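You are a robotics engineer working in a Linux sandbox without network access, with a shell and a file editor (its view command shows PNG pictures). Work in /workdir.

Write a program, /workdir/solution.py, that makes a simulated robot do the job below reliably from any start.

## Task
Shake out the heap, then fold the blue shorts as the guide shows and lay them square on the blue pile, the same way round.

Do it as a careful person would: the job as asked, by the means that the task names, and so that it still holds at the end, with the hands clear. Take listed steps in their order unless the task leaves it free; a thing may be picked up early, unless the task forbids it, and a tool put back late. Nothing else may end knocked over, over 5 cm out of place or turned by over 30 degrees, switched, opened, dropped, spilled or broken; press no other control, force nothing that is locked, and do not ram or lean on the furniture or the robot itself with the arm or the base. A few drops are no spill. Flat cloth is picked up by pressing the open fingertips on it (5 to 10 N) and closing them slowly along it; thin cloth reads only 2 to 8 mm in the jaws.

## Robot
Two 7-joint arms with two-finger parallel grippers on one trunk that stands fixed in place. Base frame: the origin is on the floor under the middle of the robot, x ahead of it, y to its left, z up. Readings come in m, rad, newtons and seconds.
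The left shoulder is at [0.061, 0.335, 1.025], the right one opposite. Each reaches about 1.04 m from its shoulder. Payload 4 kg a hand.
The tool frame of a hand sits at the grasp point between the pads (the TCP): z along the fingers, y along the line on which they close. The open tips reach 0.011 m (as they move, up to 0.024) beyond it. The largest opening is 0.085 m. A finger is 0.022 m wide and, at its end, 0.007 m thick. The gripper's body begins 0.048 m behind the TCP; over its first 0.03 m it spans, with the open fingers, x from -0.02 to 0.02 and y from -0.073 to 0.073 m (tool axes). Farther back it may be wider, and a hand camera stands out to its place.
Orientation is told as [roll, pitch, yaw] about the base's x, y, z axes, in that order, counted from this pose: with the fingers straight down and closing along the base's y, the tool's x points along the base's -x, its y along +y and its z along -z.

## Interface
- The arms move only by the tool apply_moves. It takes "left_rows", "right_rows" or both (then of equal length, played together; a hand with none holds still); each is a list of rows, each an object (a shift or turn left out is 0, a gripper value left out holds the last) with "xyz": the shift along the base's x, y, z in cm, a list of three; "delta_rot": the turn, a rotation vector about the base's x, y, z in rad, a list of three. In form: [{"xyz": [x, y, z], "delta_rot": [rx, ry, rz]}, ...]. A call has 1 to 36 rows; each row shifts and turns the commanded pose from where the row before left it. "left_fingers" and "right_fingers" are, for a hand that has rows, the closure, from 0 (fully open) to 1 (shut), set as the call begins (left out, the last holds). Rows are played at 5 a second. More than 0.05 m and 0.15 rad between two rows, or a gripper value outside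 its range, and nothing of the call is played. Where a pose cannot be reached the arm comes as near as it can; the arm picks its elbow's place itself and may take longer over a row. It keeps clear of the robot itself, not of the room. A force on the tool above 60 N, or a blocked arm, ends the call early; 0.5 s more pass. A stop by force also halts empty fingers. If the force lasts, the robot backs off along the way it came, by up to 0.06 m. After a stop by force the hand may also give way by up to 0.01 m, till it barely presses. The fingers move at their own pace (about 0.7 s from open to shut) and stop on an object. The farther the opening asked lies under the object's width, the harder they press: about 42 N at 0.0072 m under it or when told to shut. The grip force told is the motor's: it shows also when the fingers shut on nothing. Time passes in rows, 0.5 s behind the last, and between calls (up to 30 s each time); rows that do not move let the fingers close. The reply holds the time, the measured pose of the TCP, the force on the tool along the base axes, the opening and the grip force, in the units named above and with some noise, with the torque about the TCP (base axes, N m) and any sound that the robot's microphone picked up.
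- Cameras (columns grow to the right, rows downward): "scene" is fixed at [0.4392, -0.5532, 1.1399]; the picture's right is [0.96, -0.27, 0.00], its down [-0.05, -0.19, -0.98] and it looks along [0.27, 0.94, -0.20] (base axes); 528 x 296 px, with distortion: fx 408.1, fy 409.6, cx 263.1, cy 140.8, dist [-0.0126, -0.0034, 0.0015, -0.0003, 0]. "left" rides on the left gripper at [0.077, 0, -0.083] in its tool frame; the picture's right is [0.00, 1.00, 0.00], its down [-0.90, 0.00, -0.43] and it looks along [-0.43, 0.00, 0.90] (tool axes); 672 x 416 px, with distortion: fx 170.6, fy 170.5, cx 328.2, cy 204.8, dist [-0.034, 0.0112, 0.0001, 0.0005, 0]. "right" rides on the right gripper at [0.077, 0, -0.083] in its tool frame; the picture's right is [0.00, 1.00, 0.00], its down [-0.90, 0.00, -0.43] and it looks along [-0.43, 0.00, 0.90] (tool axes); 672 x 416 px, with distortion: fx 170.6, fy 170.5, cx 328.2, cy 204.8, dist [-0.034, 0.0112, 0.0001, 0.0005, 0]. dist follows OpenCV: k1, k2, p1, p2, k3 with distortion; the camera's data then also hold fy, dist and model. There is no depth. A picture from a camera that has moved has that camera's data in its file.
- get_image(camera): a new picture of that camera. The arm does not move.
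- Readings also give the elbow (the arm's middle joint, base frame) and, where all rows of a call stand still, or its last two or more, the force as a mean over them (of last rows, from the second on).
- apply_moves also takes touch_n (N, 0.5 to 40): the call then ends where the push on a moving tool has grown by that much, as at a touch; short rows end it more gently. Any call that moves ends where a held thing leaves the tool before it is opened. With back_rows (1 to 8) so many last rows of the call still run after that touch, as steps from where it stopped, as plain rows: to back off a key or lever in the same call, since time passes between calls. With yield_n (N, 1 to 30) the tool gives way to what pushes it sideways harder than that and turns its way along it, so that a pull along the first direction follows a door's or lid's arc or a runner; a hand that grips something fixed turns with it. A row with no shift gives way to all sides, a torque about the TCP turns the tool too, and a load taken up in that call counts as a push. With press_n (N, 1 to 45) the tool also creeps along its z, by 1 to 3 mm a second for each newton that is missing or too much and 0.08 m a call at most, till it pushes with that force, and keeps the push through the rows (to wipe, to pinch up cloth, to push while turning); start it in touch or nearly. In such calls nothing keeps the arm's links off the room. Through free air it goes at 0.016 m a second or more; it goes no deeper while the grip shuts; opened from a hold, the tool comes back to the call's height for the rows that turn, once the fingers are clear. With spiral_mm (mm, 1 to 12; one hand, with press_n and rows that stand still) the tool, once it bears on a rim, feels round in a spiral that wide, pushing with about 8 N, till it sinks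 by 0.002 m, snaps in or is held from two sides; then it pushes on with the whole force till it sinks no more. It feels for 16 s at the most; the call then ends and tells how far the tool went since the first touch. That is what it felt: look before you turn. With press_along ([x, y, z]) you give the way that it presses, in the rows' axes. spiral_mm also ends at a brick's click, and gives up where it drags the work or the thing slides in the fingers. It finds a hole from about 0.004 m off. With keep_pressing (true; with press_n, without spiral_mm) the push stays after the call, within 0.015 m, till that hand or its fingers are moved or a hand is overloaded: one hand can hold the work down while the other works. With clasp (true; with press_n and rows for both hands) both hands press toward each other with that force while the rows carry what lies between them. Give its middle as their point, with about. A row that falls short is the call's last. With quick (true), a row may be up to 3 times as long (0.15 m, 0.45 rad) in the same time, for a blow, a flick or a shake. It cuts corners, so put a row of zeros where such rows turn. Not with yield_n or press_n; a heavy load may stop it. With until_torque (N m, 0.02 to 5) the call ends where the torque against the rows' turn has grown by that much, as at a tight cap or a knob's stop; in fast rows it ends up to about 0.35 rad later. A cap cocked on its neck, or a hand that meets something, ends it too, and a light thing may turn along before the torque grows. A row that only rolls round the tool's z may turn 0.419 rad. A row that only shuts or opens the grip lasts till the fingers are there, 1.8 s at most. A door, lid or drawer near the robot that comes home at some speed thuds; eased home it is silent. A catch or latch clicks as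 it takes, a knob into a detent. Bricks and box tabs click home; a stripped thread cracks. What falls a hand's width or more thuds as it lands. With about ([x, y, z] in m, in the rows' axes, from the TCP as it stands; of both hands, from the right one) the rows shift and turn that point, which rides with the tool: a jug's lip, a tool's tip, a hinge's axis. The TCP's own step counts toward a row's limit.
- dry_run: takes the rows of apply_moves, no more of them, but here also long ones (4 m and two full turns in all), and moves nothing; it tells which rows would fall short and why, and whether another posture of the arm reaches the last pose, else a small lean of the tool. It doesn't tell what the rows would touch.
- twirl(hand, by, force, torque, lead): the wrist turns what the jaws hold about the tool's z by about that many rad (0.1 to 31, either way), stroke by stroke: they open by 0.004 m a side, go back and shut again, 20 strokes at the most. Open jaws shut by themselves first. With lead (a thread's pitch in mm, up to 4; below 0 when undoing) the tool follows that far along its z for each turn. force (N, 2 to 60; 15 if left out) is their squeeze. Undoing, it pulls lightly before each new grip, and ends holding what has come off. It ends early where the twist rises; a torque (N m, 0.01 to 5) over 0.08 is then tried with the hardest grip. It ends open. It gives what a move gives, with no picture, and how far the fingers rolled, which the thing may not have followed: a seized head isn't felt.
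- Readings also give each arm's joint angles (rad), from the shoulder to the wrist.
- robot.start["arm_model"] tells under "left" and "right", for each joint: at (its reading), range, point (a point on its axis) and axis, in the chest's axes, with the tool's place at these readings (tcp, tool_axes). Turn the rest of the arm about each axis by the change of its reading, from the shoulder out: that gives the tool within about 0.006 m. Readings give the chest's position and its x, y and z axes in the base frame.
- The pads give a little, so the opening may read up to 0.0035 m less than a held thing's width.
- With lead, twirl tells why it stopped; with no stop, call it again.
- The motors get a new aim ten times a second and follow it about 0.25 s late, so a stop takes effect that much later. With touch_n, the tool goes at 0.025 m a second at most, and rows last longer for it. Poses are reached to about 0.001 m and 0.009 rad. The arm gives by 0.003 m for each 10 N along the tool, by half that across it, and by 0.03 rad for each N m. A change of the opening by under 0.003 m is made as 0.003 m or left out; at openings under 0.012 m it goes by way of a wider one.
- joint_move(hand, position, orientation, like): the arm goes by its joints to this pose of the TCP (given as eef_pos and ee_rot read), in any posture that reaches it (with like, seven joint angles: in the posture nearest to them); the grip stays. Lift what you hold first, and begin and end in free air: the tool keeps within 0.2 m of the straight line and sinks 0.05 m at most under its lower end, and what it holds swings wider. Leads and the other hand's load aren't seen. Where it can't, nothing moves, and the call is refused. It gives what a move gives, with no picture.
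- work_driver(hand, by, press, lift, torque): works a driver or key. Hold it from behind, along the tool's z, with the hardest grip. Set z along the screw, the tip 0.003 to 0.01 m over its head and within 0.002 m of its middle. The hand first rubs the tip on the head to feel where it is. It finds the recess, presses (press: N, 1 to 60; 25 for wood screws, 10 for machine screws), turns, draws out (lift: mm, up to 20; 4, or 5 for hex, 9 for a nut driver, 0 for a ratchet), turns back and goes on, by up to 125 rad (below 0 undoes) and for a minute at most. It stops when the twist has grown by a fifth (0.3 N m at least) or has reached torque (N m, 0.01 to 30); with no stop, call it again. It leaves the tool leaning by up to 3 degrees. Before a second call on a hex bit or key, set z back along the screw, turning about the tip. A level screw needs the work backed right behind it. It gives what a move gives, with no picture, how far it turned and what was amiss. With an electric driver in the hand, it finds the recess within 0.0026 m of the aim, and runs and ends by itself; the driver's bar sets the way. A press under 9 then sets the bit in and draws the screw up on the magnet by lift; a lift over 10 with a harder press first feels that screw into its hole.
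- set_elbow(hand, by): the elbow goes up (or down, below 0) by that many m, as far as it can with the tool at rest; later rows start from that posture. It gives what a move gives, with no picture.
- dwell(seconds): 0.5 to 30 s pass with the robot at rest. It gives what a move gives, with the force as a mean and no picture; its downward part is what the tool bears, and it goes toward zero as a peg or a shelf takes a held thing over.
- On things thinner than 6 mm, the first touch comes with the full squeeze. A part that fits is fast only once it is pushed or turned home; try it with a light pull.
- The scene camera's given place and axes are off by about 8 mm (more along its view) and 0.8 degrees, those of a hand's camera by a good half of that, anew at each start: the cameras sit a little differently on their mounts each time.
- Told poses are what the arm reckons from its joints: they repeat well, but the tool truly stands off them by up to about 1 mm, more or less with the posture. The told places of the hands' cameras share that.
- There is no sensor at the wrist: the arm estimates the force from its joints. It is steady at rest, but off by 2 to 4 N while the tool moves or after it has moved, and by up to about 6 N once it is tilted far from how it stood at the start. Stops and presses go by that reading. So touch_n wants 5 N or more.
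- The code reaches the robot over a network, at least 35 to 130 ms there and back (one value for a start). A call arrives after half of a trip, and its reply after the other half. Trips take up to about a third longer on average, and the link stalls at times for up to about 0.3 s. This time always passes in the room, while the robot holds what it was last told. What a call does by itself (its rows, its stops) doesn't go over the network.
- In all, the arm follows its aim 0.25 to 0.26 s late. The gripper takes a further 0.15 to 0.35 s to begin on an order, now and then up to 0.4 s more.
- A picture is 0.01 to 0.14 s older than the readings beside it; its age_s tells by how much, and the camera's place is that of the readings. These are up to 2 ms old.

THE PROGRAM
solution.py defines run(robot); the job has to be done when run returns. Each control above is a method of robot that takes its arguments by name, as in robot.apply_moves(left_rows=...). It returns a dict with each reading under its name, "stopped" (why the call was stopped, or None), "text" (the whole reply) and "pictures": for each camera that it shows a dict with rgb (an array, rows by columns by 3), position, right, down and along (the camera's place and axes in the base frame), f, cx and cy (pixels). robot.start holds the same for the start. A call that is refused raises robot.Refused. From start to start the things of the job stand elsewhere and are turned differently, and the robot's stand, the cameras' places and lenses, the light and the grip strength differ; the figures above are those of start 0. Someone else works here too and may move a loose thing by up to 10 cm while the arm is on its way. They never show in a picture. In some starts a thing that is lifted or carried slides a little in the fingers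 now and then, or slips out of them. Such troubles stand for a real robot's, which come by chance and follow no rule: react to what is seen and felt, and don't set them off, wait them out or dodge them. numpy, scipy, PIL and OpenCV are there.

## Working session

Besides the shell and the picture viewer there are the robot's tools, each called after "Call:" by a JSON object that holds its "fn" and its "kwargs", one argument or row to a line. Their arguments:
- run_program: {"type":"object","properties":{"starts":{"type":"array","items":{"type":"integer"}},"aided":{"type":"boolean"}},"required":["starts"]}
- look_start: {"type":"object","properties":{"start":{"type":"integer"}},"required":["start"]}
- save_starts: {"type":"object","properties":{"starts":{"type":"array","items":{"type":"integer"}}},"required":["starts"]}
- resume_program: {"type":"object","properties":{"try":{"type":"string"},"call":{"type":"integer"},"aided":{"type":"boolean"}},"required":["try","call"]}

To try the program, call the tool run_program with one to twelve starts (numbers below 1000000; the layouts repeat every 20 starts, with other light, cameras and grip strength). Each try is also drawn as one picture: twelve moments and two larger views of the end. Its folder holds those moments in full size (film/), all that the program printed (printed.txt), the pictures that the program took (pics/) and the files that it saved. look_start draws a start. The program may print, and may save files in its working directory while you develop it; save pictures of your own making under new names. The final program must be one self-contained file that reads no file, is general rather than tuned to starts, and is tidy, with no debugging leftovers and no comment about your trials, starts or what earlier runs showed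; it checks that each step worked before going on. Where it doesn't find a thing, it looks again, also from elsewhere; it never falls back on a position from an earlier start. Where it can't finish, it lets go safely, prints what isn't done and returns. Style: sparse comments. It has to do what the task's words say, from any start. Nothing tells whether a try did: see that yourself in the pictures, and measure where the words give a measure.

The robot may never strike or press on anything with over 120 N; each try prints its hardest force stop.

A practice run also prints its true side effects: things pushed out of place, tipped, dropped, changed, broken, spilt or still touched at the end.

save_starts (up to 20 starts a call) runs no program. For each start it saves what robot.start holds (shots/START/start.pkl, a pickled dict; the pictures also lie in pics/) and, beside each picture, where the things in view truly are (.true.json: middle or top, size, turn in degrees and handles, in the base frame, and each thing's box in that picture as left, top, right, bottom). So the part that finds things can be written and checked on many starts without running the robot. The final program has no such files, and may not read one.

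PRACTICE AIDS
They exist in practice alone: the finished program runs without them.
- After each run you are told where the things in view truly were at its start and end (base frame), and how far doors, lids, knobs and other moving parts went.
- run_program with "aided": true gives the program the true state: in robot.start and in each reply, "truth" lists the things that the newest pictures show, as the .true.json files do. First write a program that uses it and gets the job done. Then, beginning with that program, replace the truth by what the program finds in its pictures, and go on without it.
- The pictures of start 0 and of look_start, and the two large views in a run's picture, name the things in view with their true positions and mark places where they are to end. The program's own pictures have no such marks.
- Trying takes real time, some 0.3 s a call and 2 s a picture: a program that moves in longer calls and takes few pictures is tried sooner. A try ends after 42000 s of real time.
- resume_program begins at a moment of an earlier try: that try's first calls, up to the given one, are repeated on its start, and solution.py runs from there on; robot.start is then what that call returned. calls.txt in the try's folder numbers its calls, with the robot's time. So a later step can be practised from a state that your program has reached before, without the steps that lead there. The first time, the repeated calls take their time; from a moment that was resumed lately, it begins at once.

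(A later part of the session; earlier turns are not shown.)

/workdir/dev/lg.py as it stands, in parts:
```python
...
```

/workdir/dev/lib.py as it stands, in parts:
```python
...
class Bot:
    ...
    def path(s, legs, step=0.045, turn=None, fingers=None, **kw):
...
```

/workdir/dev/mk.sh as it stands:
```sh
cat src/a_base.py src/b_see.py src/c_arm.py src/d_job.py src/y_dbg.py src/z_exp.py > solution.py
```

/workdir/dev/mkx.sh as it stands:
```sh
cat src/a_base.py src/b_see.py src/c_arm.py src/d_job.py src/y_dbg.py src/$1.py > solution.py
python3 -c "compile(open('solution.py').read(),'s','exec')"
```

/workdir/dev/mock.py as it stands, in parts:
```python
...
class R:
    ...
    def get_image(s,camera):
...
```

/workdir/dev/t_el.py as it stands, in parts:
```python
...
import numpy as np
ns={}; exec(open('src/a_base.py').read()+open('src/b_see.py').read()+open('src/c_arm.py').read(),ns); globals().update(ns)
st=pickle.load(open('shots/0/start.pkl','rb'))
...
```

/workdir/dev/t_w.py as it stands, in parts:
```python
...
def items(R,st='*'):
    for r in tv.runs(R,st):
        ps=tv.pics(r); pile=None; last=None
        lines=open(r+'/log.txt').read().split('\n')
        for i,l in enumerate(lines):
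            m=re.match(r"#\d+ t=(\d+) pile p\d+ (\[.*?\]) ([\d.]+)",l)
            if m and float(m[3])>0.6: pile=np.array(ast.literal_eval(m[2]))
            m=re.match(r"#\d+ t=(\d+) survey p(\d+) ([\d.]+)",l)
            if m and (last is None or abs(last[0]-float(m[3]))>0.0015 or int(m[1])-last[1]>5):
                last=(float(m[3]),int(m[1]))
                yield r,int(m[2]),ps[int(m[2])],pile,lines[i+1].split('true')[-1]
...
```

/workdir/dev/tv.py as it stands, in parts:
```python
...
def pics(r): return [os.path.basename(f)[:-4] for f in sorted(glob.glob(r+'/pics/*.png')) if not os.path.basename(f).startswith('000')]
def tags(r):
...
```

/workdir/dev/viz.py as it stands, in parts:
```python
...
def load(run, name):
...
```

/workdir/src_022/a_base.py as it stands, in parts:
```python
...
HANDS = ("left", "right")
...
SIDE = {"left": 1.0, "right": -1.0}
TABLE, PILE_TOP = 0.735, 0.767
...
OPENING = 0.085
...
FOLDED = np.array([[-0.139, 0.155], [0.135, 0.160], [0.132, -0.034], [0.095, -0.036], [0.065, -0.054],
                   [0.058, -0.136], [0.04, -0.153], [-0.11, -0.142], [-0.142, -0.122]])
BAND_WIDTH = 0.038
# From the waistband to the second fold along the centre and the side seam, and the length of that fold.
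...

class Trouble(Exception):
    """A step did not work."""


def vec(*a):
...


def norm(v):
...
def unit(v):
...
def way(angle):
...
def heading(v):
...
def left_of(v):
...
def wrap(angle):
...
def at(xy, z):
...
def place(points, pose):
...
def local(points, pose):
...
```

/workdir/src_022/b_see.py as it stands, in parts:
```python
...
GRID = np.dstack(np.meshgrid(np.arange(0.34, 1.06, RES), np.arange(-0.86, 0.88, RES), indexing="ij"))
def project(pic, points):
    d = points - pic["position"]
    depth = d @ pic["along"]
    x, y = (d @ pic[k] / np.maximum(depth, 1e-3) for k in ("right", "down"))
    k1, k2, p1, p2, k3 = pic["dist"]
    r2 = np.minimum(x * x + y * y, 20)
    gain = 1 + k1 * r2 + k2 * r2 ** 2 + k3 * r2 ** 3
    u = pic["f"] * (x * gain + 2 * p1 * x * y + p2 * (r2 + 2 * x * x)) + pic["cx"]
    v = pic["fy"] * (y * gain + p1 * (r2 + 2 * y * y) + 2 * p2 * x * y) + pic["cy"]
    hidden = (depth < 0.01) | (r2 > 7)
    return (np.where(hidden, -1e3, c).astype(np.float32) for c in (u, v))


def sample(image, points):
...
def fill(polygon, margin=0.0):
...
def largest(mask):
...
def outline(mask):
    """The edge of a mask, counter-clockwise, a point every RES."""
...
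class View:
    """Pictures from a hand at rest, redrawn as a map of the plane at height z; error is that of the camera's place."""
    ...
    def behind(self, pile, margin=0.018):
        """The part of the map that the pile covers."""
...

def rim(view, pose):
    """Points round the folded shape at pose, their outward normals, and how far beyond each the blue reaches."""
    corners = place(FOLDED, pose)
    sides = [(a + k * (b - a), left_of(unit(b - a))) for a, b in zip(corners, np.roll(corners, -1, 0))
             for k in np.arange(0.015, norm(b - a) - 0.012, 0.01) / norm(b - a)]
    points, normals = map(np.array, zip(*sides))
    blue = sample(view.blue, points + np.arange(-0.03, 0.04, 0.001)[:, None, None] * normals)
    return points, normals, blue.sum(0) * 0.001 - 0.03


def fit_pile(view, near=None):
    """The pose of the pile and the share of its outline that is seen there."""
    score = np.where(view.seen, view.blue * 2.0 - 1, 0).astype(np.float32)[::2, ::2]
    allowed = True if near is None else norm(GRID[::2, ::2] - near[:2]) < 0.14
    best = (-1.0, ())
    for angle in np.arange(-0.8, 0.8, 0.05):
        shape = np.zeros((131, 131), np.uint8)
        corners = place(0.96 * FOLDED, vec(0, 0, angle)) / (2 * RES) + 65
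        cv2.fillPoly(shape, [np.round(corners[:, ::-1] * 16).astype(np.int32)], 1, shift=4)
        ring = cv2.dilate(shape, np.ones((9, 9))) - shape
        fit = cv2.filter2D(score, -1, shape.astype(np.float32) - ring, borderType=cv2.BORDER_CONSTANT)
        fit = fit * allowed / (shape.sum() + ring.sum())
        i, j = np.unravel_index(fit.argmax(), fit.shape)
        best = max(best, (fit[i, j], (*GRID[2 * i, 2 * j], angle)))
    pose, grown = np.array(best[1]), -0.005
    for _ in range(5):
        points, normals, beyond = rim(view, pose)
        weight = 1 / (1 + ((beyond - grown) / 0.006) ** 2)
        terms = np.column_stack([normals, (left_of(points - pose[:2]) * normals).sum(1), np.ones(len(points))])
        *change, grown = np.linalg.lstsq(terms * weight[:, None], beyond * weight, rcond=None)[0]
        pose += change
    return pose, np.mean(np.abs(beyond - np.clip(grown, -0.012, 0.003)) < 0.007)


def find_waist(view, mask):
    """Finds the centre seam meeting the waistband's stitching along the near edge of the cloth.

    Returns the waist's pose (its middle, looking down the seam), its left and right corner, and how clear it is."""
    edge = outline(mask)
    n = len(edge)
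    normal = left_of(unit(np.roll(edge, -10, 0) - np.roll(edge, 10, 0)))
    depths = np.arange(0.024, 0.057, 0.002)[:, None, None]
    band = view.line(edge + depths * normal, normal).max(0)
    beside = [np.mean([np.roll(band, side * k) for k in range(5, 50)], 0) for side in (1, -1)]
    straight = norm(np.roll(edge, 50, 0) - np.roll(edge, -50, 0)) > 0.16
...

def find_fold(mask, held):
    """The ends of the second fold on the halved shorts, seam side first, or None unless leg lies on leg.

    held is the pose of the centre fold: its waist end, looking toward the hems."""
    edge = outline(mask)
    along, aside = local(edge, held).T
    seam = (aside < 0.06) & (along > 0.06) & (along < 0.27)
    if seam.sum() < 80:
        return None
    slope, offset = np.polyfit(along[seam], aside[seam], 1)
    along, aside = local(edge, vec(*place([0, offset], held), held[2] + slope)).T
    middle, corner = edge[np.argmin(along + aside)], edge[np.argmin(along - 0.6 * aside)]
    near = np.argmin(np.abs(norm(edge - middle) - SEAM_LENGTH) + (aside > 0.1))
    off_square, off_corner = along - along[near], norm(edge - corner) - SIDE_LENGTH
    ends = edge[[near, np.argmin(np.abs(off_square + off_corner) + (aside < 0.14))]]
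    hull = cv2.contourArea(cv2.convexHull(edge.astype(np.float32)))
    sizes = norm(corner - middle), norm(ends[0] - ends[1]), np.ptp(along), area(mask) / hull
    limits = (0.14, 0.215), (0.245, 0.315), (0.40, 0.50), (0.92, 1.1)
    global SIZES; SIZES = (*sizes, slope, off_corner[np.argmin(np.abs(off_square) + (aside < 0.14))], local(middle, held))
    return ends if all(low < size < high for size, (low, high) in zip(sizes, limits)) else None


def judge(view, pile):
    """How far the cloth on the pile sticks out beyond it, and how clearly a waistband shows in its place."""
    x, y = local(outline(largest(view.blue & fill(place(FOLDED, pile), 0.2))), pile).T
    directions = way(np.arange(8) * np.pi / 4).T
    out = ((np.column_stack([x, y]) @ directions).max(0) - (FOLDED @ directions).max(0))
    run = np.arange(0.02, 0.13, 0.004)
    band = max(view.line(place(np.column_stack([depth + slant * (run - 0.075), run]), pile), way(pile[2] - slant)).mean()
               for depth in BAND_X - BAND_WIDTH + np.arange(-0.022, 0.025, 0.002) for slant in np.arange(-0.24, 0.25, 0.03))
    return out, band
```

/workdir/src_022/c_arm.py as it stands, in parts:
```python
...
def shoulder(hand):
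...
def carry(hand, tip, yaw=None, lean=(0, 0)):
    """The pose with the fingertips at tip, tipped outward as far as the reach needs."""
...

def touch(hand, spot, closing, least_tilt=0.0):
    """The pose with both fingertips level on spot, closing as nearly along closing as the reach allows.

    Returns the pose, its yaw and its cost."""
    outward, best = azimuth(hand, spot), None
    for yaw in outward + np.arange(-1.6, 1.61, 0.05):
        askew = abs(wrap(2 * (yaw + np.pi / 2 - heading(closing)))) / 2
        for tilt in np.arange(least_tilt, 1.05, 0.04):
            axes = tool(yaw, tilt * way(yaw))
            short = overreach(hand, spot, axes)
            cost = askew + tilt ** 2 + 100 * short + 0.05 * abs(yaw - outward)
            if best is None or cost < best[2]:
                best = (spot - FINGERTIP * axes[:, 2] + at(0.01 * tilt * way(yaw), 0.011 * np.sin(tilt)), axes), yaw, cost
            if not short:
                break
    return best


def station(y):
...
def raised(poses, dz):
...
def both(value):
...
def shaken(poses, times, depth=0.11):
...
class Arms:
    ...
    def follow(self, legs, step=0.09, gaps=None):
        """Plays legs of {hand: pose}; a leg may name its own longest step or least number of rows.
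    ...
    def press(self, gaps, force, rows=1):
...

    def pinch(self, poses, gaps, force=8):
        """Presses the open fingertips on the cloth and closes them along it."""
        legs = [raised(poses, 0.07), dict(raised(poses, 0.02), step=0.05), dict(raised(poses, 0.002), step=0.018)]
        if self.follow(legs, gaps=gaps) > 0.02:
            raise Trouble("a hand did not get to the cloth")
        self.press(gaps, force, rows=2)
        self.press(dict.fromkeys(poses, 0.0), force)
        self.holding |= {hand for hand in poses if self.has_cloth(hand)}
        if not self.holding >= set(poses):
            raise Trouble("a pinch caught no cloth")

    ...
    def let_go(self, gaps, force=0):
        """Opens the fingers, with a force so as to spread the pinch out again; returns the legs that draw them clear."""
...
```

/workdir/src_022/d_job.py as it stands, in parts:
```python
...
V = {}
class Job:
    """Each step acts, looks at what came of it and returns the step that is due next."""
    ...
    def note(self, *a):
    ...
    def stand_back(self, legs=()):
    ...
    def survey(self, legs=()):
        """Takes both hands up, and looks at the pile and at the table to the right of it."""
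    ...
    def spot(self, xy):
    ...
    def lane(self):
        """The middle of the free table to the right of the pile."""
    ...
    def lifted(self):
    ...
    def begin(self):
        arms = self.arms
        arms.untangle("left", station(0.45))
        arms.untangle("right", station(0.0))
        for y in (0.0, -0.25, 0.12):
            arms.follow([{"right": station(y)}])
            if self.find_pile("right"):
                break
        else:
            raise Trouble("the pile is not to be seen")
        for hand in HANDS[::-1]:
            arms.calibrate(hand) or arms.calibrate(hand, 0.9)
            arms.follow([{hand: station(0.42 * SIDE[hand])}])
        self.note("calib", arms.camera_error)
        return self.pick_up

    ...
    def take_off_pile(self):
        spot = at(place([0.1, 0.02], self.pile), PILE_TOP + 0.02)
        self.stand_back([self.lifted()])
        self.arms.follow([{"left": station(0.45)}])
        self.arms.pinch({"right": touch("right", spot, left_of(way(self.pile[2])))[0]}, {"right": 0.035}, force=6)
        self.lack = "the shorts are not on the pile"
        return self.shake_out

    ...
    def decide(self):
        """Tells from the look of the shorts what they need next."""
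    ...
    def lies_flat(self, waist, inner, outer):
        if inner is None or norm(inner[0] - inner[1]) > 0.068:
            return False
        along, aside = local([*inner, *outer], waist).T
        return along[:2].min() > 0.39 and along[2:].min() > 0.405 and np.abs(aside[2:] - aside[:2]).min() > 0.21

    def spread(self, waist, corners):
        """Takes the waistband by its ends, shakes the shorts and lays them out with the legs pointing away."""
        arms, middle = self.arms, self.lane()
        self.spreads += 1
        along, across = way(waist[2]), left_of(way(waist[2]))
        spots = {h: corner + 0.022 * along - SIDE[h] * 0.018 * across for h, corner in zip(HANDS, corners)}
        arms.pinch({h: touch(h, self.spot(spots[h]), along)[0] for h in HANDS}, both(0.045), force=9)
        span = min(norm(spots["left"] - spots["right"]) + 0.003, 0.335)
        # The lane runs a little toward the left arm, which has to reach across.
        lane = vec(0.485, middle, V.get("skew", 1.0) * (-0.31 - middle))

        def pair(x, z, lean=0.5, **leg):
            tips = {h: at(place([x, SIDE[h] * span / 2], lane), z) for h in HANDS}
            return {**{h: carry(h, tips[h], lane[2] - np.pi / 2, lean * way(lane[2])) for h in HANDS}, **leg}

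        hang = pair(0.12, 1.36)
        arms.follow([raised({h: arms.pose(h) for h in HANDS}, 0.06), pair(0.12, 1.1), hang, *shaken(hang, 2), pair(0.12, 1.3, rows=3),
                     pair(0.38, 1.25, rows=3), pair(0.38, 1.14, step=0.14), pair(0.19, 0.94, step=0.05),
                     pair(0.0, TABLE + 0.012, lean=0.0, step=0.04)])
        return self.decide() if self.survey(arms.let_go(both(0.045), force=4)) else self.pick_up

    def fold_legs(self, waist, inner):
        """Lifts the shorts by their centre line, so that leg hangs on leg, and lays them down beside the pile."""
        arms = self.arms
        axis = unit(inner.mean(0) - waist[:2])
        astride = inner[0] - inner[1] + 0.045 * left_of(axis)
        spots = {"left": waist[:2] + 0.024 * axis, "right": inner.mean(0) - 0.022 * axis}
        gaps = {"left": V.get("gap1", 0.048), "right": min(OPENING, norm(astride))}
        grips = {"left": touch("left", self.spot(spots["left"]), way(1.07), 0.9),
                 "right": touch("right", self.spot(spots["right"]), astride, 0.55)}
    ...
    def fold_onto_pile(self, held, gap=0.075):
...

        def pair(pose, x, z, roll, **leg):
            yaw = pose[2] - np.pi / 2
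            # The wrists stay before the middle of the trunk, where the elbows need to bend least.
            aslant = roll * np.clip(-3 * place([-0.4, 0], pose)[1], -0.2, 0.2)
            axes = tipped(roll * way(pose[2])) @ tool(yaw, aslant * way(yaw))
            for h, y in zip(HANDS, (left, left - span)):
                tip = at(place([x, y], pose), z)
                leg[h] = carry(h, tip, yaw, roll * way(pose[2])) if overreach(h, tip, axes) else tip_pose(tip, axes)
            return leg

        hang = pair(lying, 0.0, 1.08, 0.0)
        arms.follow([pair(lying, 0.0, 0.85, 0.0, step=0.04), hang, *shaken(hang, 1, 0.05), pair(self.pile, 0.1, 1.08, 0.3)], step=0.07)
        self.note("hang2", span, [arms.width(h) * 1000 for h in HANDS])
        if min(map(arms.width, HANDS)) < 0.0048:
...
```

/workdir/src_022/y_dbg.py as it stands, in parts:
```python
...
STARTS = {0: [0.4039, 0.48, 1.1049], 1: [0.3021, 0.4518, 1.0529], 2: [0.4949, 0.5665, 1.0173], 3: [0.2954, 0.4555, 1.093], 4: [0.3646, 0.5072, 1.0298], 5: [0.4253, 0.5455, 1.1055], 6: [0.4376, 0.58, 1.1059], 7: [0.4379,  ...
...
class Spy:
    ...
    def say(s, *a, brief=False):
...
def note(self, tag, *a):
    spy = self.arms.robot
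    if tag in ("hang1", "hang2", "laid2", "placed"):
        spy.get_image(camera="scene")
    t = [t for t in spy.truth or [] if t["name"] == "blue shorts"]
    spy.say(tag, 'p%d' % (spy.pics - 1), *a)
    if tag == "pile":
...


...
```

```bash
cd /workdir && python3 dev/lg.py 023 0 | cut -c1-250;  python3 dev/lg.py 023 3 12 25 | cut -c1-250; python3 dev/lg.py 023 2 5 25 | cut -c1-250
```

```text
#1 9 | 0.540 0.450 1.160 w85.1 F1 q -0.3 0.3 0.0 1.2 -0.1 1.5 0.3 | 0.376 0.005 1.007 w85.1 F1 q 0.8 0.4 -0.1 1.5 0.0 1.3 2.3 
#2 18 | 0.540 0.450 1.160 w85.1 F1 q -0.3 0.3 0.0 1.2 -0.1 1.5 0.3 | 0.540 -0.000 1.160 w85.1 F1 q 0.8 0.6 0.4 0.7 -0.1 1.7 -0.5 
#3 20 | 0.540 0.030 1.159 w85.1 F3 q 0.6 0.5 -0.1 0.8 0.2 1.6 -0.6 | 0.539 -0.421 1.161 w85.1 F0 q 0.1 0.3 0.5 1.2 -0.2 1.5 0.3 
#4 26 | 0.495 -0.267 0.904 w45.2 F1 q 1.2 1.0 0.1 0.9 0.6 1.1 -1.4 | 0.812 -0.357 0.892 w85.1 F1 q -0.5 1.2 -1.2 1.1 1.3 1.1 -0.6 ['left  row 5 (row 5: ARM;  0.019 m and 0.017 rad)']
#5 28 | 0.484 -0.345 0.769 w45.2 F1 q 1.3 1.4 0.1 0.5 0.6 1.1 -1.5 | 0.865 -0.345 0.769 w85.1 F1 q -0.4 1.4 -1.1 1.0 1.5 0.8 -0.7 
#5 t=28 CASE 0.49 -0.345 0.0 0.7 0.87 over 0.009 miss 0.001 [0.005, 0.005]
#6 30 | 0.493 -0.338 0.891 w45.2 F3 q 0.8 1.2 -0.9 0.7 0.9 1.1 -0.3 | 0.867 -0.345 0.890 w85.1 F1 q -0.2 1.3 -1.2 0.6 1.3 1.3 -0.3 
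#7 34 | 0.540 0.029 1.162 w85.1 F2 q 0.3 0.6 -0.8 0.8 0.6 1.7 -0.8 | 0.540 -0.420 1.160 w85.1 F1 q -0.9 0.7 -1.6 1.2 0.8 1.7 -0.4 
#8 38 | 0.540 0.029 1.162 w85.1 F2 q 0.3 0.6 -0.8 0.8 0.6 1.7 -0.8 | 0.540 -0.420 1.160 w85.1 F1 q -0.2 0.3 -0.0 1.2 -0.0 1.5 0.2 
#9 42 | 0.488 -0.308 0.867 w45.2 F1 q 1.1 1.2 -0.4 0.8 1.2 1.2 -1.7 | 0.866 -0.345 0.839 w85.1 F1 q -0.2 1.1 -0.6 1.0 0.8 0.7 -0.4 ['left  row 6 (row 6: ARM;  0.049 m and 0.07 rad)']
#10 46 | 0.484 -0.345 0.769 w45.2 F0 q 1.1 1.7 -1.7 0.6 2.6 1.6 -1.7 | 0.865 -0.344 0.769 w85.1 F1 q -0.2 1.2 -0.5 1.0 0.8 0.5 -0.5 
#10 t=46 CASE 0.49 -0.345 0.0 0.85 0.87 over 0.002 miss 0.001 [0.008, 0.004]
#11 48 | 0.495 -0.339 0.895 w45.2 F2 q 0.7 1.4 -1.7 0.6 1.7 1.4 -0.4 | 0.867 -0.345 0.890 w85.1 F2 q -0.2 1.2 -0.6 0.6 0.7 1.1 -0.2 
#12 51 | 0.540 0.031 1.160 w85.1 F3 q 0.2 0.9 -1.8 0.8 1.4 2.1 -1.1 | 0.540 -0.420 1.160 w85.1 F1 q -0.8 0.4 -0.9 1.2 0.3 1.5 -0.1 
#13 57 | 0.539 0.029 1.160 w85.1 F2 q 0.8 0.5 0.4 0.8 -0.1 1.6 -0.5 | 0.540 -0.420 1.160 w85.1 F1 q -0.8 0.4 -0.9 1.2 0.3 1.5 -0.1 
#14 60 | 0.484 -0.345 0.767 w45.2 F2 q 1.5 1.5 0.7 0.7 0.3 0.9 -1.7 | 0.865 -0.345 0.769 w85.1 F3 q -0.2 1.2 -0.5 1.0 0.8 0.6 -0.5 
#14 t=60 CASE 0.49 -0.345 0.0 1.0 0.87 over 0.0 miss 0.001 [0.005, 0.004]
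#15 62 | 0.496 -0.338 0.893 w45.2 F1 q 0.8 1.1 -0.7 0.7 0.7 1.1 -0.2 | 0.867 -0.344 0.891 w85.1 F1 q -0.2 1.2 -0.6 0.6 0.7 1.1 -0.2 
#16 64 | 0.541 0.030 1.161 w85.1 F1 q 0.4 0.6 -0.6 0.8 0.4 1.7 -0.8 | 0.541 -0.421 1.160 w85.1 F0 q -0.8 0.4 -0.9 1.2 0.3 1.5 -0.1 
#17 67 | 0.485 -0.355 0.769 w45.2 F1 q 1.1 1.3 -0.3 0.6 0.9 1.1 -1.4 | 0.865 -0.355 0.770 w85.1 F2 q -0.2 1.2 -0.5 1.0 0.8 0.5 -0.5 
#17 t=67 CASE 0.49 -0.355 -0.15 0.6 0.87 over 0.001 miss 0.0 [0.006, 0.006]
#18 69 | 0.492 -0.348 0.891 w45.2 F3 q 0.8 1.2 -0.9 0.7 0.9 1.1 -0.3 | 0.868 -0.354 0.891 w85.1 F1 q -0.2 1.2 -0.6 0.6 0.7 1.1 -0.2 
#19 71 | 0.539 0.030 1.160 w85.1 F1 q 0.3 0.6 -0.8 0.8 0.6 1.7 -0.8 | 0.539 -0.420 1.161 w85.1 F1 q -0.7 0.4 -0.8 1.2 0.3 1.5 -0.0 
#20 73 | 0.485 -0.355 0.769 w45.2 F1 q 1.1 1.3 -0.4 0.7 1.2 1.1 -1.7 | 0.865 -0.355 0.769 w85.1 F1 q -0.2 1.2 -0.5 1.0 0.7 0.5 -0.4 
#20 t=73 CASE 0.49 -0.355 -0.15 0.75 0.87 over 0.0 miss 0.001 [0.004, 0.007]
#21 76 | 0.494 -0.349 0.893 w45.2 F2 q 0.8 1.2 -0.9 0.7 1.0 1.1 -0.3 | 0.868 -0.355 0.891 w85.1 F2 q -0.2 1.2 -0.6 0.6 0.6 1.1 -0.2 
#22 78 | 0.540 0.030 1.160 w85.1 F2 q 0.3 0.6 -0.9 0.8 0.7 1.8 -0.9 | 0.540 -0.420 1.159 w85.1 F1 q -0.7 0.4 -0.8 1.2 0.3 1.5 -0.0 
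#23 80 | 0.483 -0.354 0.767 w45.2 F1 q 1.2 1.4 -0.4 0.8 1.5 1.1 -1.9 | 0.865 -0.354 0.770 w85.1 F1 q -0.2 1.2 -0.4 1.0 0.7 0.5 -0.4 
#23 t=80 CASE 0.49 -0.355 -0.15 0.9 0.87 over 0.0 miss 0.001 [0.002, 0.004]
#24 83 | 0.494 -0.348 0.893 w45.2 F2 q 0.8 1.2 -1.0 0.7 1.0 1.1 -0.4 | 0.868 -0.354 0.891 w85.1 F1 q -0.2 1.1 -0.6 0.6 0.6 1.1 -0.2 
#25 85 | 0.540 0.030 1.161 w85.1 F2 q 0.3 0.6 -0.9 0.8 0.7 1.8 -0.9 | 0.540 -0.421 1.160 w85.1 F1 q -0.7 0.4 -0.8 1.2 0.3 1.5 -0.0 
#12 42 | 0.484 -0.290 0.769 w45.2 F4 q 1.5 1.3 0.6 1.0 0.2 0.8 -1.4 | 0.866 -0.290 0.769 w85.2 F1 q 0.0 1.1 -0.1 1.0 0.2 0.5 -0.2 
#12 t=42 CASE 0.49 -0.29 0.0 0.75 0.87 over 0.0 miss 0.001 [0.005, 0.004]
#13 44 | 0.495 -0.285 0.894 w45.2 F1 q 0.8 1.1 -0.6 0.7 0.6 1.2 -0.2 | 0.868 -0.290 0.891 w85.2 F1 q 0.0 1.1 -0.1 0.6 0.1 1.0 -0.0 
#14 46 | 0.539 0.030 1.160 w85.2 F2 q 0.4 0.5 -0.4 0.8 0.3 1.7 -0.7 | 0.540 -0.420 1.160 w85.2 F1 q -0.4 0.3 -0.2 1.2 0.0 1.5 0.2 
#15 49 | 0.472 -0.309 0.868 w45.2 F1 q 1.1 1.1 -0.2 0.7 0.7 1.2 -1.3 | 0.865 -0.347 0.840 w85.2 F1 q -0.1 1.1 -0.3 1.0 0.4 0.6 -0.2 ['left  row 6 (row 6: ARM;  0.048 m and 0.035 rad)']
#16 51 | 0.472 -0.312 0.860 w45.2 F0 q 1.1 1.1 -0.2 0.7 0.7 1.2 -1.3 | 0.865 -0.344 0.812 w85.2 F1 q -0.2 1.1 -0.5 1.0 0.7 0.6 -0.4 ['left  row 1 (row 1: ARM;  0.034 m and 0.017 rad)']
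#17 53 | 0.465 -0.344 0.769 w45.2 F1 q 1.2 1.3 -0.2 0.6 0.7 1.1 -1.4 | 0.865 -0.345 0.769 w85.2 F1 q -0.2 1.2 -0.4 1.0 0.7 0.5 -0.4 
#17 t=53 CASE 0.47 -0.345 -0.1 0.55 0.87 over 0.0 miss 0.001 [0.009, 0.005]
#18 54 | 0.471 -0.340 0.890 w45.2 F2 q 0.8 1.1 -0.7 0.7 0.7 1.1 -0.3 | 0.868 -0.345 0.891 w85.2 F0 q -0.1 1.2 -0.6 0.6 0.6 1.1 -0.2 
#19 57 | 0.541 0.030 1.160 w85.2 F1 q 0.4 0.6 -0.6 0.8 0.5 1.7 -0.8 | 0.540 -0.420 1.160 w85.2 F2 q -0.7 0.4 -0.8 1.2 0.2 1.5 -0.0 
#20 59 | 0.466 -0.335 0.848 w45.2 F2 q 1.2 1.2 -0.3 0.8 1.0 1.1 -1.6 | 0.865 -0.344 0.841 w85.2 F3 q -0.3 1.1 -0.7 1.0 1.0 0.7 -0.5 ['left  row 6 (row 6: ARM;  0.013 m and 0.017 rad)']
#21 61 | 0.464 -0.344 0.768 w45.2 F1 q 1.2 1.3 -0.3 0.7 1.1 1.0 -1.6 | 0.865 -0.346 0.768 w85.2 F0 q -0.3 1.2 -0.6 1.0 1.0 0.6 -0.6 
#21 t=61 CASE 0.47 -0.345 -0.1 0.7 0.87 over 0.0 miss 0.002 [0.007, 0.003]
#22 63 | 0.473 -0.339 0.890 w45.2 F1 q 0.8 1.2 -0.9 0.7 0.9 1.2 -0.3 | 0.867 -0.346 0.889 w85.2 F1 q -0.2 1.2 -0.8 0.6 0.8 1.1 -0.2 
#23 65 | 0.540 0.030 1.161 w85.2 F1 q 0.3 0.6 -0.8 0.8 0.6 1.7 -0.8 | 0.541 -0.420 1.159 w85.2 F0 q -0.8 0.5 -1.1 1.2 0.4 1.5 -0.1 
#24 70 | 0.464 -0.344 0.768 w45.2 F2 q 1.5 1.3 0.6 0.8 0.3 0.8 -1.5 | 0.865 -0.345 0.770 w85.2 F2 q -0.3 1.2 -0.6 1.0 1.0 0.6 -0.5 
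#24 t=70 CASE 0.47 -0.345 -0.1 0.85 0.87 over 0.0 miss 0.001 [0.006, 0.008]
#25 72 | 0.475 -0.340 0.894 w45.2 F2 q 0.8 1.1 -0.7 0.6 0.7 1.1 -0.2 | 0.868 -0.345 0.892 w85.2 F1 q -0.2 1.2 -0.8 0.6 0.8 1.1 -0.2 
#5 25 | 0.493 -0.336 0.769 w45.2 F1 q 1.3 1.3 0.1 0.6 0.7 1.1 -1.5 | 0.710 -0.336 0.768 w85.2 F1 q -0.1 1.1 -0.1 1.0 0.1 1.1 -0.0 
#5 t=25 CASE 0.5 -0.335 0.0 0.7 0.71 over 0.003 miss 0.001 [0.005, 0.004]
#6 27 | 0.502 -0.329 0.893 w45.2 F1 q 0.7 1.2 -0.9 0.7 1.0 1.1 -0.3 | 0.710 -0.336 0.887 w85.2 F2 q -0.0 1.0 -0.1 0.8 0.1 1.4 -0.0 
#7 30 | 0.540 0.030 1.160 w85.2 F2 q 0.3 0.6 -0.9 0.8 0.7 1.7 -0.9 | 0.540 -0.419 1.159 w85.2 F2 q -0.3 0.3 -0.2 1.2 0.0 1.5 0.2 
#8 36 | 0.493 -0.336 0.769 w45.2 F1 q 1.5 1.5 1.1 0.7 -0.4 0.9 -1.3 | 0.710 -0.335 0.767 w85.2 F2 q -0.0 1.1 -0.1 1.0 0.1 1.1 -0.0 
#8 t=36 CASE 0.5 -0.335 0.0 0.85 0.71 over 0.0 miss 0.001 [0.004, 0.002]
#9 38 | 0.503 -0.330 0.894 w45.2 F1 q 0.9 1.1 -0.1 0.7 0.1 1.0 -0.0 | 0.710 -0.335 0.887 w85.2 F3 q -0.0 1.0 -0.1 0.8 0.1 1.3 -0.0 
#10 40 | 0.541 0.031 1.160 w85.2 F1 q 0.7 0.5 0.1 0.8 0.0 1.6 -0.6 | 0.540 -0.419 1.160 w85.2 F1 q -0.3 0.3 -0.2 1.2 0.0 1.5 0.2 
#11 43 | 0.505 -0.334 0.769 w45.2 F2 q 1.2 1.3 0.3 0.7 0.3 0.9 -1.2 | 0.708 -0.365 0.767 w85.2 F1 q -0.1 1.1 -0.1 1.0 0.1 1.1 -0.1 
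#11 t=43 CASE 0.51 -0.335 -0.15 0.6 0.71 over 0.0 miss 0.001 [0.006, 0.004]
#12 44 | 0.512 -0.329 0.892 w45.2 F1 q 0.8 1.1 -0.7 0.6 0.7 1.1 -0.2 | 0.708 -0.366 0.887 w85.2 F1 q -0.1 1.0 -0.1 0.9 0.1 1.3 -0.0 
#13 46 | 0.540 0.030 1.160 w85.2 F1 q 0.4 0.6 -0.5 0.8 0.4 1.7 -0.8 | 0.540 -0.420 1.160 w85.2 F1 q -0.3 0.3 -0.1 1.2 0.0 1.5 0.2 
#14 49 | 0.504 -0.335 0.769 w45.2 F2 q 1.1 1.3 -0.2 0.8 1.1 0.9 -1.7 | 0.708 -0.365 0.767 w85.2 F2 q -0.1 1.1 -0.1 1.0 0.1 1.1 -0.1 
#14 t=49 CASE 0.51 -0.335 -0.15 0.75 0.71 over 0.0 miss 0.001 [0.008, 0.004]
#15 51 | 0.513 -0.331 0.892 w45.2 F2 q 0.8 1.2 -0.9 0.6 0.9 1.1 -0.3 | 0.708 -0.365 0.887 w85.2 F1 q -0.1 1.0 -0.1 0.8 0.1 1.3 -0.0 
#16 53 | 0.540 0.031 1.160 w85.2 F1 q 0.3 0.6 -0.8 0.8 0.6 1.7 -0.8 | 0.540 -0.420 1.160 w85.2 F2 q -0.3 0.3 -0.2 1.2 0.0 1.5 0.2 
#17 55 | 0.514 -0.334 0.770 w45.2 F2 q 1.0 1.3 -0.5 0.7 1.1 1.0 -1.3 | 0.702 -0.392 0.767 w85.2 F1 q -0.1 1.1 -0.1 1.0 0.0 1.1 -0.2 
#17 t=55 CASE 0.52 -0.335 -0.3 0.55 0.71 over 0.0 miss 0.001 [0.006, 0.006]
#18 57 | 0.520 -0.331 0.892 w45.2 F2 q 0.8 1.2 -0.9 0.6 0.9 1.2 -0.3 | 0.702 -0.392 0.887 w85.2 F1 q -0.1 0.9 -0.1 0.9 0.1 1.3 -0.0 
#19 59 | 0.540 0.030 1.159 w85.2 F2 q 0.3 0.6 -0.9 0.8 0.7 1.7 -0.9 | 0.540 -0.419 1.161 w85.2 F1 q -0.3 0.3 -0.2 1.2 0.0 1.5 0.2 
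#20 62 | 0.515 -0.334 0.769 w45.2 F3 q 1.0 1.3 -0.5 0.9 1.4 0.9 -1.6 | 0.702 -0.391 0.766 w85.2 F2 q -0.1 1.1 -0.1 1.0 0.1 1.1 -0.2 
#20 t=62 CASE 0.52 -0.335 -0.3 0.7 0.71 over 0.0 miss 0.001 [0.005, 0.003]
#21 64 | 0.522 -0.330 0.891 w45.2 F1 q 0.7 1.2 -1.0 0.7 1.0 1.1 -0.3 | 0.702 -0.391 0.886 w85.2 F0 q -0.1 0.9 -0.1 0.9 0.1 1.3 -0.0 
#22 66 | 0.539 0.031 1.161 w85.2 F1 q 0.3 0.7 -1.0 0.8 0.7 1.8 -0.9 | 0.540 -0.420 1.160 w85.2 F1 q -0.3 0.3 -0.2 1.2 0.0 1.5 0.2 
```

```bash
cd /workdir && cat > dev/env.py <<'E'
import sys,re,ast,glob,numpy as np,cv2
sys.path.insert(0,'dev'); import viz,tv
exec(open('src/a_base.py').read()+open('src/b_see.py').read()+open('src/c_arm.py').read()+open('src/d_job.py').read(),globals())
def L(run,k):
    p=viz.load(run,tv.pics(run)[k])
    for q in ("position","right","down","along"): p[q]=np.array(p[q])
    return p
def lines(run): return open(run+'/log.txt').read().split('\n')
def vals(l): 
    s=re.sub(r"^#\d+ t=\d+ +\w+ (p\d+ )?","",l)
    return ast.literal_eval("["+re.sub(r"(?<=[\]\w}]) (?=[\[\w{-])",", ",s)+"]")
def cam_err(run):
    for l in lines(run):
        if ' calib ' in l: return {k:np.array(v) for k,v in vals(l)[0].items()}
    return both(np.zeros(3))
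def station_view(run,k,hand,z=TABLE+0.005,shots=2):
    return View([L(run,i) for i in range(k-shots+1,k+1)],z,station(0)[1]@cam_err(run)[hand])
def pile_at(run,k):
    best=None
    for l in lines(run):
        m=re.match(r"#\d+ t=\d+ pile p(\d+) ",l)
        if m and int(m[1])<=k and vals(l)[1]>0.6: best=np.array(vals(l)[0])
    return best
E
python3 - <<'E'
exec(open('dev/env.py').read())
np.set_printoptions(precision=3,suppress=True,linewidth=200)
A=np.array([0.01,0.04,0.08,0.12,0.16,0.2,0.24,0.28,0.32,0.36,0.40,0.43])
S=np.array([0.06,0.1,0.14,0.18,0.22,0.26])
R=[];H=[];I=[]
for s,k in [(5,13),(5,16),(5,19),(5,25),(5,28),(2,24),(2,27),(2,30),(4,29),(0,21)]:
    run=f'runs/022_start{s}'
    v=station_view(run,k,'right'); m=largest(v.blue&~v.behind(pile_at(run,k))&(GRID[...,0]<1.0))
    w,c,cl=find_waist(v,m); P=local(GRID[m],w)
    for side in ((1,-1) if s in(2,5) else (-1,)):
        Q=P*[1,side]
        R.append([Q[abs(Q[:,0]-a)<0.002,1].max() for a in A])
        H.append([Q[abs(Q[:,1]-a)<0.002,0].max() for a in S]+[Q[abs(Q[:,1]-a)<0.002,0].min() for a in (0.02,0.09,0.16)])
        I.append([Q[(abs(Q[:,0]-a)<0.002)&(Q[:,1]>0),1].min() for a in (0.26,0.28,0.3,0.33,0.38,0.43)])
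print(A);print(np.median(R,0),np.std(R,0));print(np.median(H,0),np.std(H,0));print(np.median(I,0),np.std(I,0))
E
```

```text
[0.01 0.04 0.08 0.12 0.16 0.2  0.24 0.28 0.32 0.36 0.4  0.43]
[0.187 0.195 0.218 0.236 0.249 0.259 0.264 0.268 0.283 0.285 0.288 0.288] [0.016 0.006 0.005 0.005 0.004 0.004 0.005 0.008 0.008 0.01  0.011 0.011]
[0.454 0.451 0.452 0.451 0.455 0.457 0.    0.    0.008] [0.007 0.005 0.005 0.006 0.007 0.009 0.001 0.002 0.005]
[0.001 0.011 0.02  0.024 0.031 0.038] [0.001 0.005 0.004 0.005 0.007 0.009]
```

```bash
cd /workdir && python3 - <<'E'
import re
def sub(path, old, new, cnt=1):
    s=open(path).read(); assert old in s, (path, old[:60]); open(path,'w').write(s.replace(old,new,cnt))
def between(path, a, b, new):
    s=open(path).read(); i=s.index(a); j=s.index(b,i) if b else len(s); open(path,'w').write(s[:i]+new+s[j:])
between('src/a_base.py','BAND_WIDTH = 0.038','\n\nclass Trouble','''# Leg on leg: x from the waistband toward the hems, y from the centre seam toward the side.
HALVED = np.array([[0, 0], [0.003, 0.186], [0.04, 0.195], [0.1, 0.228], [0.18, 0.256], [0.28, 0.268], [0.32, 0.283],
                   [0.457, 0.288], [0.452, 0.042], [0.3, 0.02], [0.268, 0]])
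BAND_WIDTH, FOLD_LINE = 0.038, 0.254
''')
between('src/b_see.py','def rim(','def fit_pile','''def refine(view, shape, pose, hidden=None):
    """Moves a clockwise shape from pose onto the edge of the blue.

    Returns its pose, the points along it that are in view, and how far the blue reaches beyond each."""
    sides = [(a + k * (b - a), left_of(unit(b - a))) for a, b in zip(shape, np.roll(shape, -1, 0))
             for k in np.arange(0.015, norm(b - a) - 0.012, 0.01) / norm(b - a)]
    points, normals = map(np.array, zip(*sides))
    rays = points + np.arange(-0.03, 0.04, 0.001)[:, None, None] * normals
    terms = np.column_stack([normals, (left_of(points) * normals).sum(1), np.ones(len(points))])
    grown = -0.004
    for _ in range(8):
        beyond = sample(view.blue, place(rays, pose)).sum(0) * 0.001 - 0.03
        clear = np.ones(len(points), bool) if hidden is None else ~sample(hidden, place(rays, pose)).any(0)
        weight = clear / (1 + ((beyond - grown) / 0.008) ** 2)
        x, y, turn, grown = np.linalg.lstsq(terms * weight[:, None], beyond * weight, rcond=None)[0]
        pose = vec(*place([x, y], pose), pose[2] + turn)
    return pose, points[clear], (beyond - np.clip(grown, -0.012, 0.003))[clear]


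''')
between('src/b_see.py','    pose, grown = np.array(best[1])','\n\ndef find_waist','''    pose, _, beyond = refine(view, FOLDED, np.array(best[1]))
    return pose, np.mean(np.abs(beyond) < 0.007)
''')
between('src/b_see.py','def find_fold','def judge','''def find_fold(view, held, hidden):
    """The pose of the halved shorts near held and the ends of their second fold, or None unless leg lies on leg."""
    pose, points, beyond = refine(view, HALVED, held, hidden)
    line = np.column_stack([np.full(360, FOLD_LINE), np.arange(360) * 0.001 - 0.04])
    on_cloth = line[sample(view.blue, place(line, pose)) > 0.5]
    a, s = points.T
    parts = [a < 0.004, (s < 0.001), (s > 0.18) & (a > 0.004) & (a < 0.2), (s > 0.18) & (a > 0.2) & (a < 0.445), a > 0.45, (s < 0.045) & (s > 0.001) & (a > 0.26)]
    global SIZES; SIZES = (local(pose[:2], held), wrap(pose[2] - held[2]), np.mean(np.abs(beyond) < 0.015), on_cloth[[0, -1], 1] if len(on_cloth) else None,
                           [round(1000 * np.median(beyond[p])) if p.any() else None for p in parts], beyond.max())
    if not 225 < len(on_cloth) < 305 or np.mean(np.abs(beyond) < 0.02) < 0.6:
        return None
    return pose, place(on_cloth[[0, -1]], pose)


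''')
# arm
sub('src/c_arm.py','def touch(hand, spot, closing, least_tilt=0.0):','def touch(hand, spot, closing, least_tilt=0.0, strictness=1.0):')
sub('src/c_arm.py','cost = askew + tilt ** 2','cost = strictness * askew + tilt ** 2')
sub('src/c_arm.py','np.arange(-1.6, 1.61, 0.05)','np.arange(-1.6, 1.61, 0.025)')
between('src/c_arm.py','    def pinch(self','        self.holding |=','''    def bear_on(self, poses, gaps, force):
        """Sets the open fingertips down and presses till they sink no more."""
        legs = [raised(poses, 0.055), dict(raised(poses, 0.018), step=0.04), dict(poses, step=0.018)]
        if self.follow(legs, gaps=gaps) > 0.02:
            raise Trouble("a hand did not get to the cloth")
        for _ in range(4):
            before = vec(*(self.tip(hand)[2] for hand in poses))
            self.press(gaps, force, rows=3)
            if max(before - [self.tip(hand)[2] for hand in poses]) < 0.004:
                break

    def pinch(self, poses, gaps, force=8):
        """Presses the open fingertips on the cloth and closes them along it."""
        self.bear_on(poses, gaps, force)
        self.press(dict.fromkeys(poses, 0.0), force)
''')
# job
sub('src/d_job.py','''PILE_TOP + 0.02)
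        self.stand_back([self.lifted()])''','''PILE_TOP + 0.014)
        self.stand_back([self.lifted()])''')
sub('src/d_job.py','{"right": 0.035}, force=6)','{"right": 0.05})')
sub('src/d_job.py','norm(inner[0] - inner[1]) > 0.068','norm(inner[0] - inner[1]) > 0.115')
sub('src/d_job.py','along[:2].min() > 0.39 and along[2:].min() > 0.405','along[:2].min() > 0.405 and along[2:].min() > 0.415')
sub('src/d_job.py','''        arms, middle = self.arms, self.lane()
        self.spreads += 1''','''        arms = self.arms
        self.spreads += 1''')
between('src/d_job.py','        # The lane runs','        return self.decide() if self.survey(arms.let_go(both(0.045)','''        # As far to the left as the pile leaves room for the left hand, whose arm has to reach across.
        foot = outline(fill(place(FOLDED, self.pile)))
        middle = min([-0.335, *foot[foot[:, 0] < 0.535, 1] - 0.2])

        def pair(x, z, lean=0.5, **leg):
            return {**{h: carry(h, vec(x, middle + SIDE[h] * span / 2, z), -np.pi / 2, (lean, 0)) for h in HANDS}, **leg}

        hang = pair(0.6, 1.36)
        arms.follow([raised({h: arms.pose(h) for h in HANDS}, 0.06), pair(0.6, 1.1), hang, *shaken(hang, 2), pair(0.6, 1.3, rows=3),
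                     pair(0.875, 1.25, rows=3), pair(0.875, 1.14, step=0.14), pair(0.68, 0.94, step=0.05),
                     pair(0.49, TABLE + 0.012, lean=0.0, step=0.04)])
''')
between('src/d_job.py','    def fold_legs','        def pair(pose, x, z, roll','''    def close_legs(self, hems, axis, by):
        """Draws the legs toward each other with the open fingers, from a place where these span the gap."""
        pose = {"right": touch("right", self.spot(hems - 0.12 * axis), left_of(axis), 0.3, 3)[0]}
        self.arms.bear_on(pose, {"right": OPENING}, 8)
        self.arms.press({"right": max(OPENING - by / 1.35, 0.025)}, 8)
        self.arms.follow([dict(raised(pose, 0.04), step=0.03)])

    def fold_legs(self, waist, inner):
        """Lifts the shorts by their centre line, so that leg hangs on leg, and lays them down beside the pile."""
        arms = self.arms
        hems, apart = inner.mean(0), norm(inner[0] - inner[1])
        axis = unit(hems - waist[:2])
        if apart > 0.036:
            self.close_legs(hems, axis, apart - V["left"])
            apart = V["left"]
            self.note("closed")
        spots = {"left": waist[:2] + 0.024 * axis, "right": hems - 0.022 * axis}
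        gaps = {"left": V["gap1"], "right": apart + 0.048}
        grips = {h: touch(h, self.spot(spots[h]), left_of(axis), tilt, 3) for h, tilt in zip(HANDS, (0.8, 0.55))}
        self.note("fold1", spots, gaps, heading(axis), [g[1:] for g in grips.values()])
        arms.pinch({h: g[0] for h, g in grips.items()}, gaps, force=9)
        if min(map(arms.width, HANDS)) < 0.003:
            return self.decide() if self.survey(arms.let_go(gaps, force=4)) else self.pick_up
        span = norm(spots["left"] - spots["right"]) + 0.004
        begin, finish = heading(-axis) % (2 * np.pi), V["finish"]

        def line(tip, angle, hem_z, leans=(0.7, 0.55), **leg):
            hem = at(tip[:2] - np.sqrt(span ** 2 - (hem_z - tip[2]) ** 2) * way(angle), hem_z)
            done = np.clip((begin - angle) / (begin - finish), 0, 1)
            for h, p, lean in zip(HANDS, (tip, hem), leans):
                yaw = grips[h][1]
                leg[h] = carry(h, p, yaw + done * (finish - np.pi - yaw), lean * way(yaw + done * (finish - np.pi / 2 - yaw)))
            return leg

        if finish > 1.3:
            end, travel, swing, low = vec(0.505, -0.105), 0.38, 0.0, PILE_TOP + 0.018
        else:
            end = vec(0.595, min(place(FOLDED, self.pile)[:, 1].min() - 0.055, -0.15))
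            travel, swing, low = min(1.02 - norm(end - shoulder("left")[:2]), 0.3), 0.24, TABLE + 0.02

        def landing(k, step=0.045, rise=0.0):
            tip = at(end + k * travel * way(finish - np.pi / 2), low + k * (TABLE + 0.185 - low) + 1.5 * rise)
            return line(tip, finish + swing * k, TABLE + 0.018 + 0.262 * k + rise, (0.6, 0.3), step=step)

        hang = line(vec(0.64, -0.16, 1.12), 1.95, 1.12)
        arms.follow([line(at(spots["left"] + vec(0, 0.05), 0.82), begin - 0.12, 0.87, step=0.05),
                     line(vec(0.52, -0.21, 0.99), 2.7, 1.08), hang, *shaken(hang, 2, 0.06)])
        self.note("hang1")
        arms.follow([landing(0.93, 0.07, 0.07), landing(1, 0.04), {"rows": 1}, *map(landing, (0.5, 0))])
        held = vec(*place([0.024, gaps["left"] / 2 - 0.005], vec(*arms.tip("left")[:2], finish)), finish + np.pi)
        return partial(self.fold_onto_pile, held) if self.survey(arms.let_go(both(0.03))) else self.pick_up

    def fold_onto_pile(self, held, gap=0.075):
        """Lifts the halved shorts by the line of the second fold and lays them on the pile, waistband on top."""
        arms = self.arms
        found = find_fold(self.view, held, self.view.behind(self.pile, 0.005) | (GRID[..., 0] < 0.39))
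        self.note("fold2", held, found, SIZES)
        if found is None:
            return self.pick_up
        held, ends = found
        across = unit(ends[0] - ends[1])
        spots = {"left": ends[0] - 0.03 * across, "right": ends[1] + 0.034 * across}
        left = norm(ends[0] - ends[1]) / 2 - 0.017
        lying = vec(*(spots["left"] - left * across), heading(-left_of(across)))
        arms.pinch({h: touch(h, self.spot(spots[h]), way(lying[2]), 0.0, 3)[0] for h in HANDS}, both(gap), force=10)
        if min(map(arms.width, HANDS)) < 0.0055:
            found = self.survey(arms.let_go(both(gap), force=4))
            return partial(self.fold_onto_pile, held, OPENING) if found and gap < OPENING else self.pick_up
        span = norm(spots["left"] - spots["right"]) + 0.008

''')
sub('src/d_job.py','''        hang = pair(lying, 0.0, 1.08, 0.0)
        arms.follow([pair(lying, 0.0, 0.85, 0.0, step=0.04), hang, *shaken(hang, 1, 0.05), pair(self.pile, 0.1, 1.08, 0.3)], step=0.07)''','''        hang = pair(vec(0.66, -0.22, min(lying[2], 0.8)), 0.0, 1.08, 0.0)
        arms.follow([pair(lying, 0.02, 0.82, 0.0, step=0.04), pair(lying, 0.08, 0.97, 0.0), hang, *shaken(hang, 1, 0.05),
                     pair(self.pile, 0.1, 1.08, 0.3)], step=0.07)''')
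s=open('src/z_exp.py').read()
s=re.sub(r'return \{"skew.*','return {"finish": (1.0, 1.45)[k % 2], "gap1": (0.05, 0.05, 0.038, 0.038)[k % 4], "left": (0.025, 0.015, 0.032)[k % 3]}',s)
open('src/z_exp.py','w').write(s)
sub('src/y_dbg.py','''        spy.get_image(camera="scene")''','''        spy.get_image(camera="scene")
    if tag == "closed":
        spy.get_image(camera="right")''')
E
cat > src/z_dry.py <<'E'


def run(robot):
    spy = Spy(robot, 400)
    job = Job(spy)
    arms = job.arms
    real_grip, real_bear = Arms.grip, Arms.bear_on
    Arms.has_cloth = lambda self, hand: True
    Arms.width = lambda self, hand: 0.008
    def grip(self, gaps, rows=1, **args):
        args.pop("press_n", None); args.pop("press_along", None)
        real_grip(self, gaps, rows, **args)
    def bear_on(self, poses, gaps, force=7):
        real_bear(self, raised(poses, 0.005), gaps, force)
    Arms.grip, Arms.bear_on = grip, bear_on
    real_look = Job.look
    def look(self, hand, shots=1):
        real_look(self, hand)
        self.mask = fill(place(FOLDED, vec(0.6, -0.4, 0)))
        return True
    Job.look = look
    Job.decide = lambda self: None
    def step(name, f, *a):
        spy.say("=====", name)
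        try:
            return f(*a)
        except Trouble as e:
            spy.say("TROUBLE", name, e, brief=True)
            arms.holding = set()
    k = min(STARTS, key=lambda i: norm(vec(*STARTS[i]) - robot.start["left_eef_pos"]))
    V.update({"finish": (1.0, 1.45)[k % 2], "gap1": 0.05, "left": 0.025})
    spy.say(k, V, brief=True)
    try:
        Arms.calibrate = lambda *a: True
        job.begin()
        job.survey()
        step("spread", job.spread, vec(0.52, -0.42, 0.1), place([[0, .18], [0, -.18]], vec(0.52, -0.42, 0.1)))
        pose = vec(0.455, arms.lane_y if hasattr(arms, "lane_y") else (-0.375 if job.pile[1] < -0.02 else -0.34), (0.04, 0.0, -0.03)[k % 3])
        nxt = step("fold1", job.fold_legs, pose, place([[.45, .04], [.45, -.04]], pose))
        held = nxt.args[0]
        job.view.blue = fill(place(HALVED, held + vec(0.01, -0.01, 0.05))) | fill(place(FOLDED, job.pile))
        step("fold2", job.fold_onto_pile, held)
    except Stop:
        pass
    except Exception:
        spy.brief.append(traceback.format_exc())
    print("\n".join(spy.brief))
E
python3 - <<'E'
exec(open('dev/env.py').read())
np.set_printoptions(precision=3,suppress=True,linewidth=200)
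for s,k,held in [(1,17,[0.621,-0.206,4.142]),(6,23,[0.62,-0.205,4.142])]:
    run=f'runs/022_start{s}'; v=station_view(run,k,'right'); pile=pile_at(run,k)
    print(find_fold(v,vec(*held),v.behind(pile,0.005)|(GRID[...,0]<0.39)),SIZES)
    print(pile, fit_pile(station_view(run,k-2,'left',PILE_TOP-0.007,1)))
for s in range(8):
    run=f'runs/022_start{s}'; k=[t for t in tv.tags(run) if t[0]=='survey'][0][1]
    print(pile_at(run,k), fit_pile(station_view(run,k-2,'left',PILE_TOP-0.007,1)))
E
sh dev/mk.sh && timeout 500 python3 dev/mock.py 5 x 2>&1 | tail -3; sh dev/mkx.sh z_dry
```

```text
(array([ 0.647, -0.202,  4.1  ]), array([[ 0.504, -0.412],
       [ 0.712, -0.558]])) (array([-0.018,  0.02 ]), np.float64(-0.04228427068546825), np.float64(0.7232142857142857), array([0.004, 0.258]), [23, -3, -1, 1, -4, 22], np.float64(0.03399577285468264))
[ 0.642 -0.029 -0.031] (array([ 0.643, -0.029, -0.031]), np.float64(0.9456521739130435))
(array([ 0.632, -0.215,  4.109]), array([[ 0.497, -0.431],
       [ 0.7  , -0.57 ]])) (array([0.002, 0.015]), np.float64(-0.03253736324500789), np.float64(0.7297297297297297), array([0.012, 0.258]), [19, -1, -1, 0, 10, 36], np.float64(0.0392387972121699))
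[ 0.684 -0.023  0.14 ] (array([ 0.684, -0.024,  0.141]), np.float64(0.967391304347826))
[ 0.692 -0.012  0.414] (array([ 0.693, -0.012,  0.411]), np.float64(0.8586956521739131))
[ 0.643 -0.029 -0.031] (array([ 0.643, -0.029, -0.03 ]), np.float64(1.0))
[0.67  0.079 0.117] (array([0.67 , 0.079, 0.118]), np.float64(1.0))
[ 0.657 -0.042 -0.137] (array([ 0.657, -0.042, -0.136]), np.float64(1.0))
[ 0.662 -0.047 -0.171] (array([ 0.662, -0.047, -0.169]), np.float64(0.8043478260869565))
[0.67  0.058 0.128] (array([0.67 , 0.057, 0.128]), np.float64(1.0))
[ 0.684 -0.023  0.139] (array([ 0.684, -0.023,  0.139]), np.float64(0.9021739130434783))
[ 0.67   0.021 -0.083] (array([ 0.67 ,  0.02 , -0.084]), np.float64(0.9456521739130435))
#0 t=0 5 {'finish': 1.45, 'gap1': 0.05, 'left': 0.032} begin pick_up take shake_out @66 spread @81 spread @97 spread @113 hang_by @133 spread @149 spread @165 spread @180 hang_by @200 spread @216 spread @232 spread @248 pick_up take shake_out @303 spread @318 spread | LACK real 9
330.7999999999999
```

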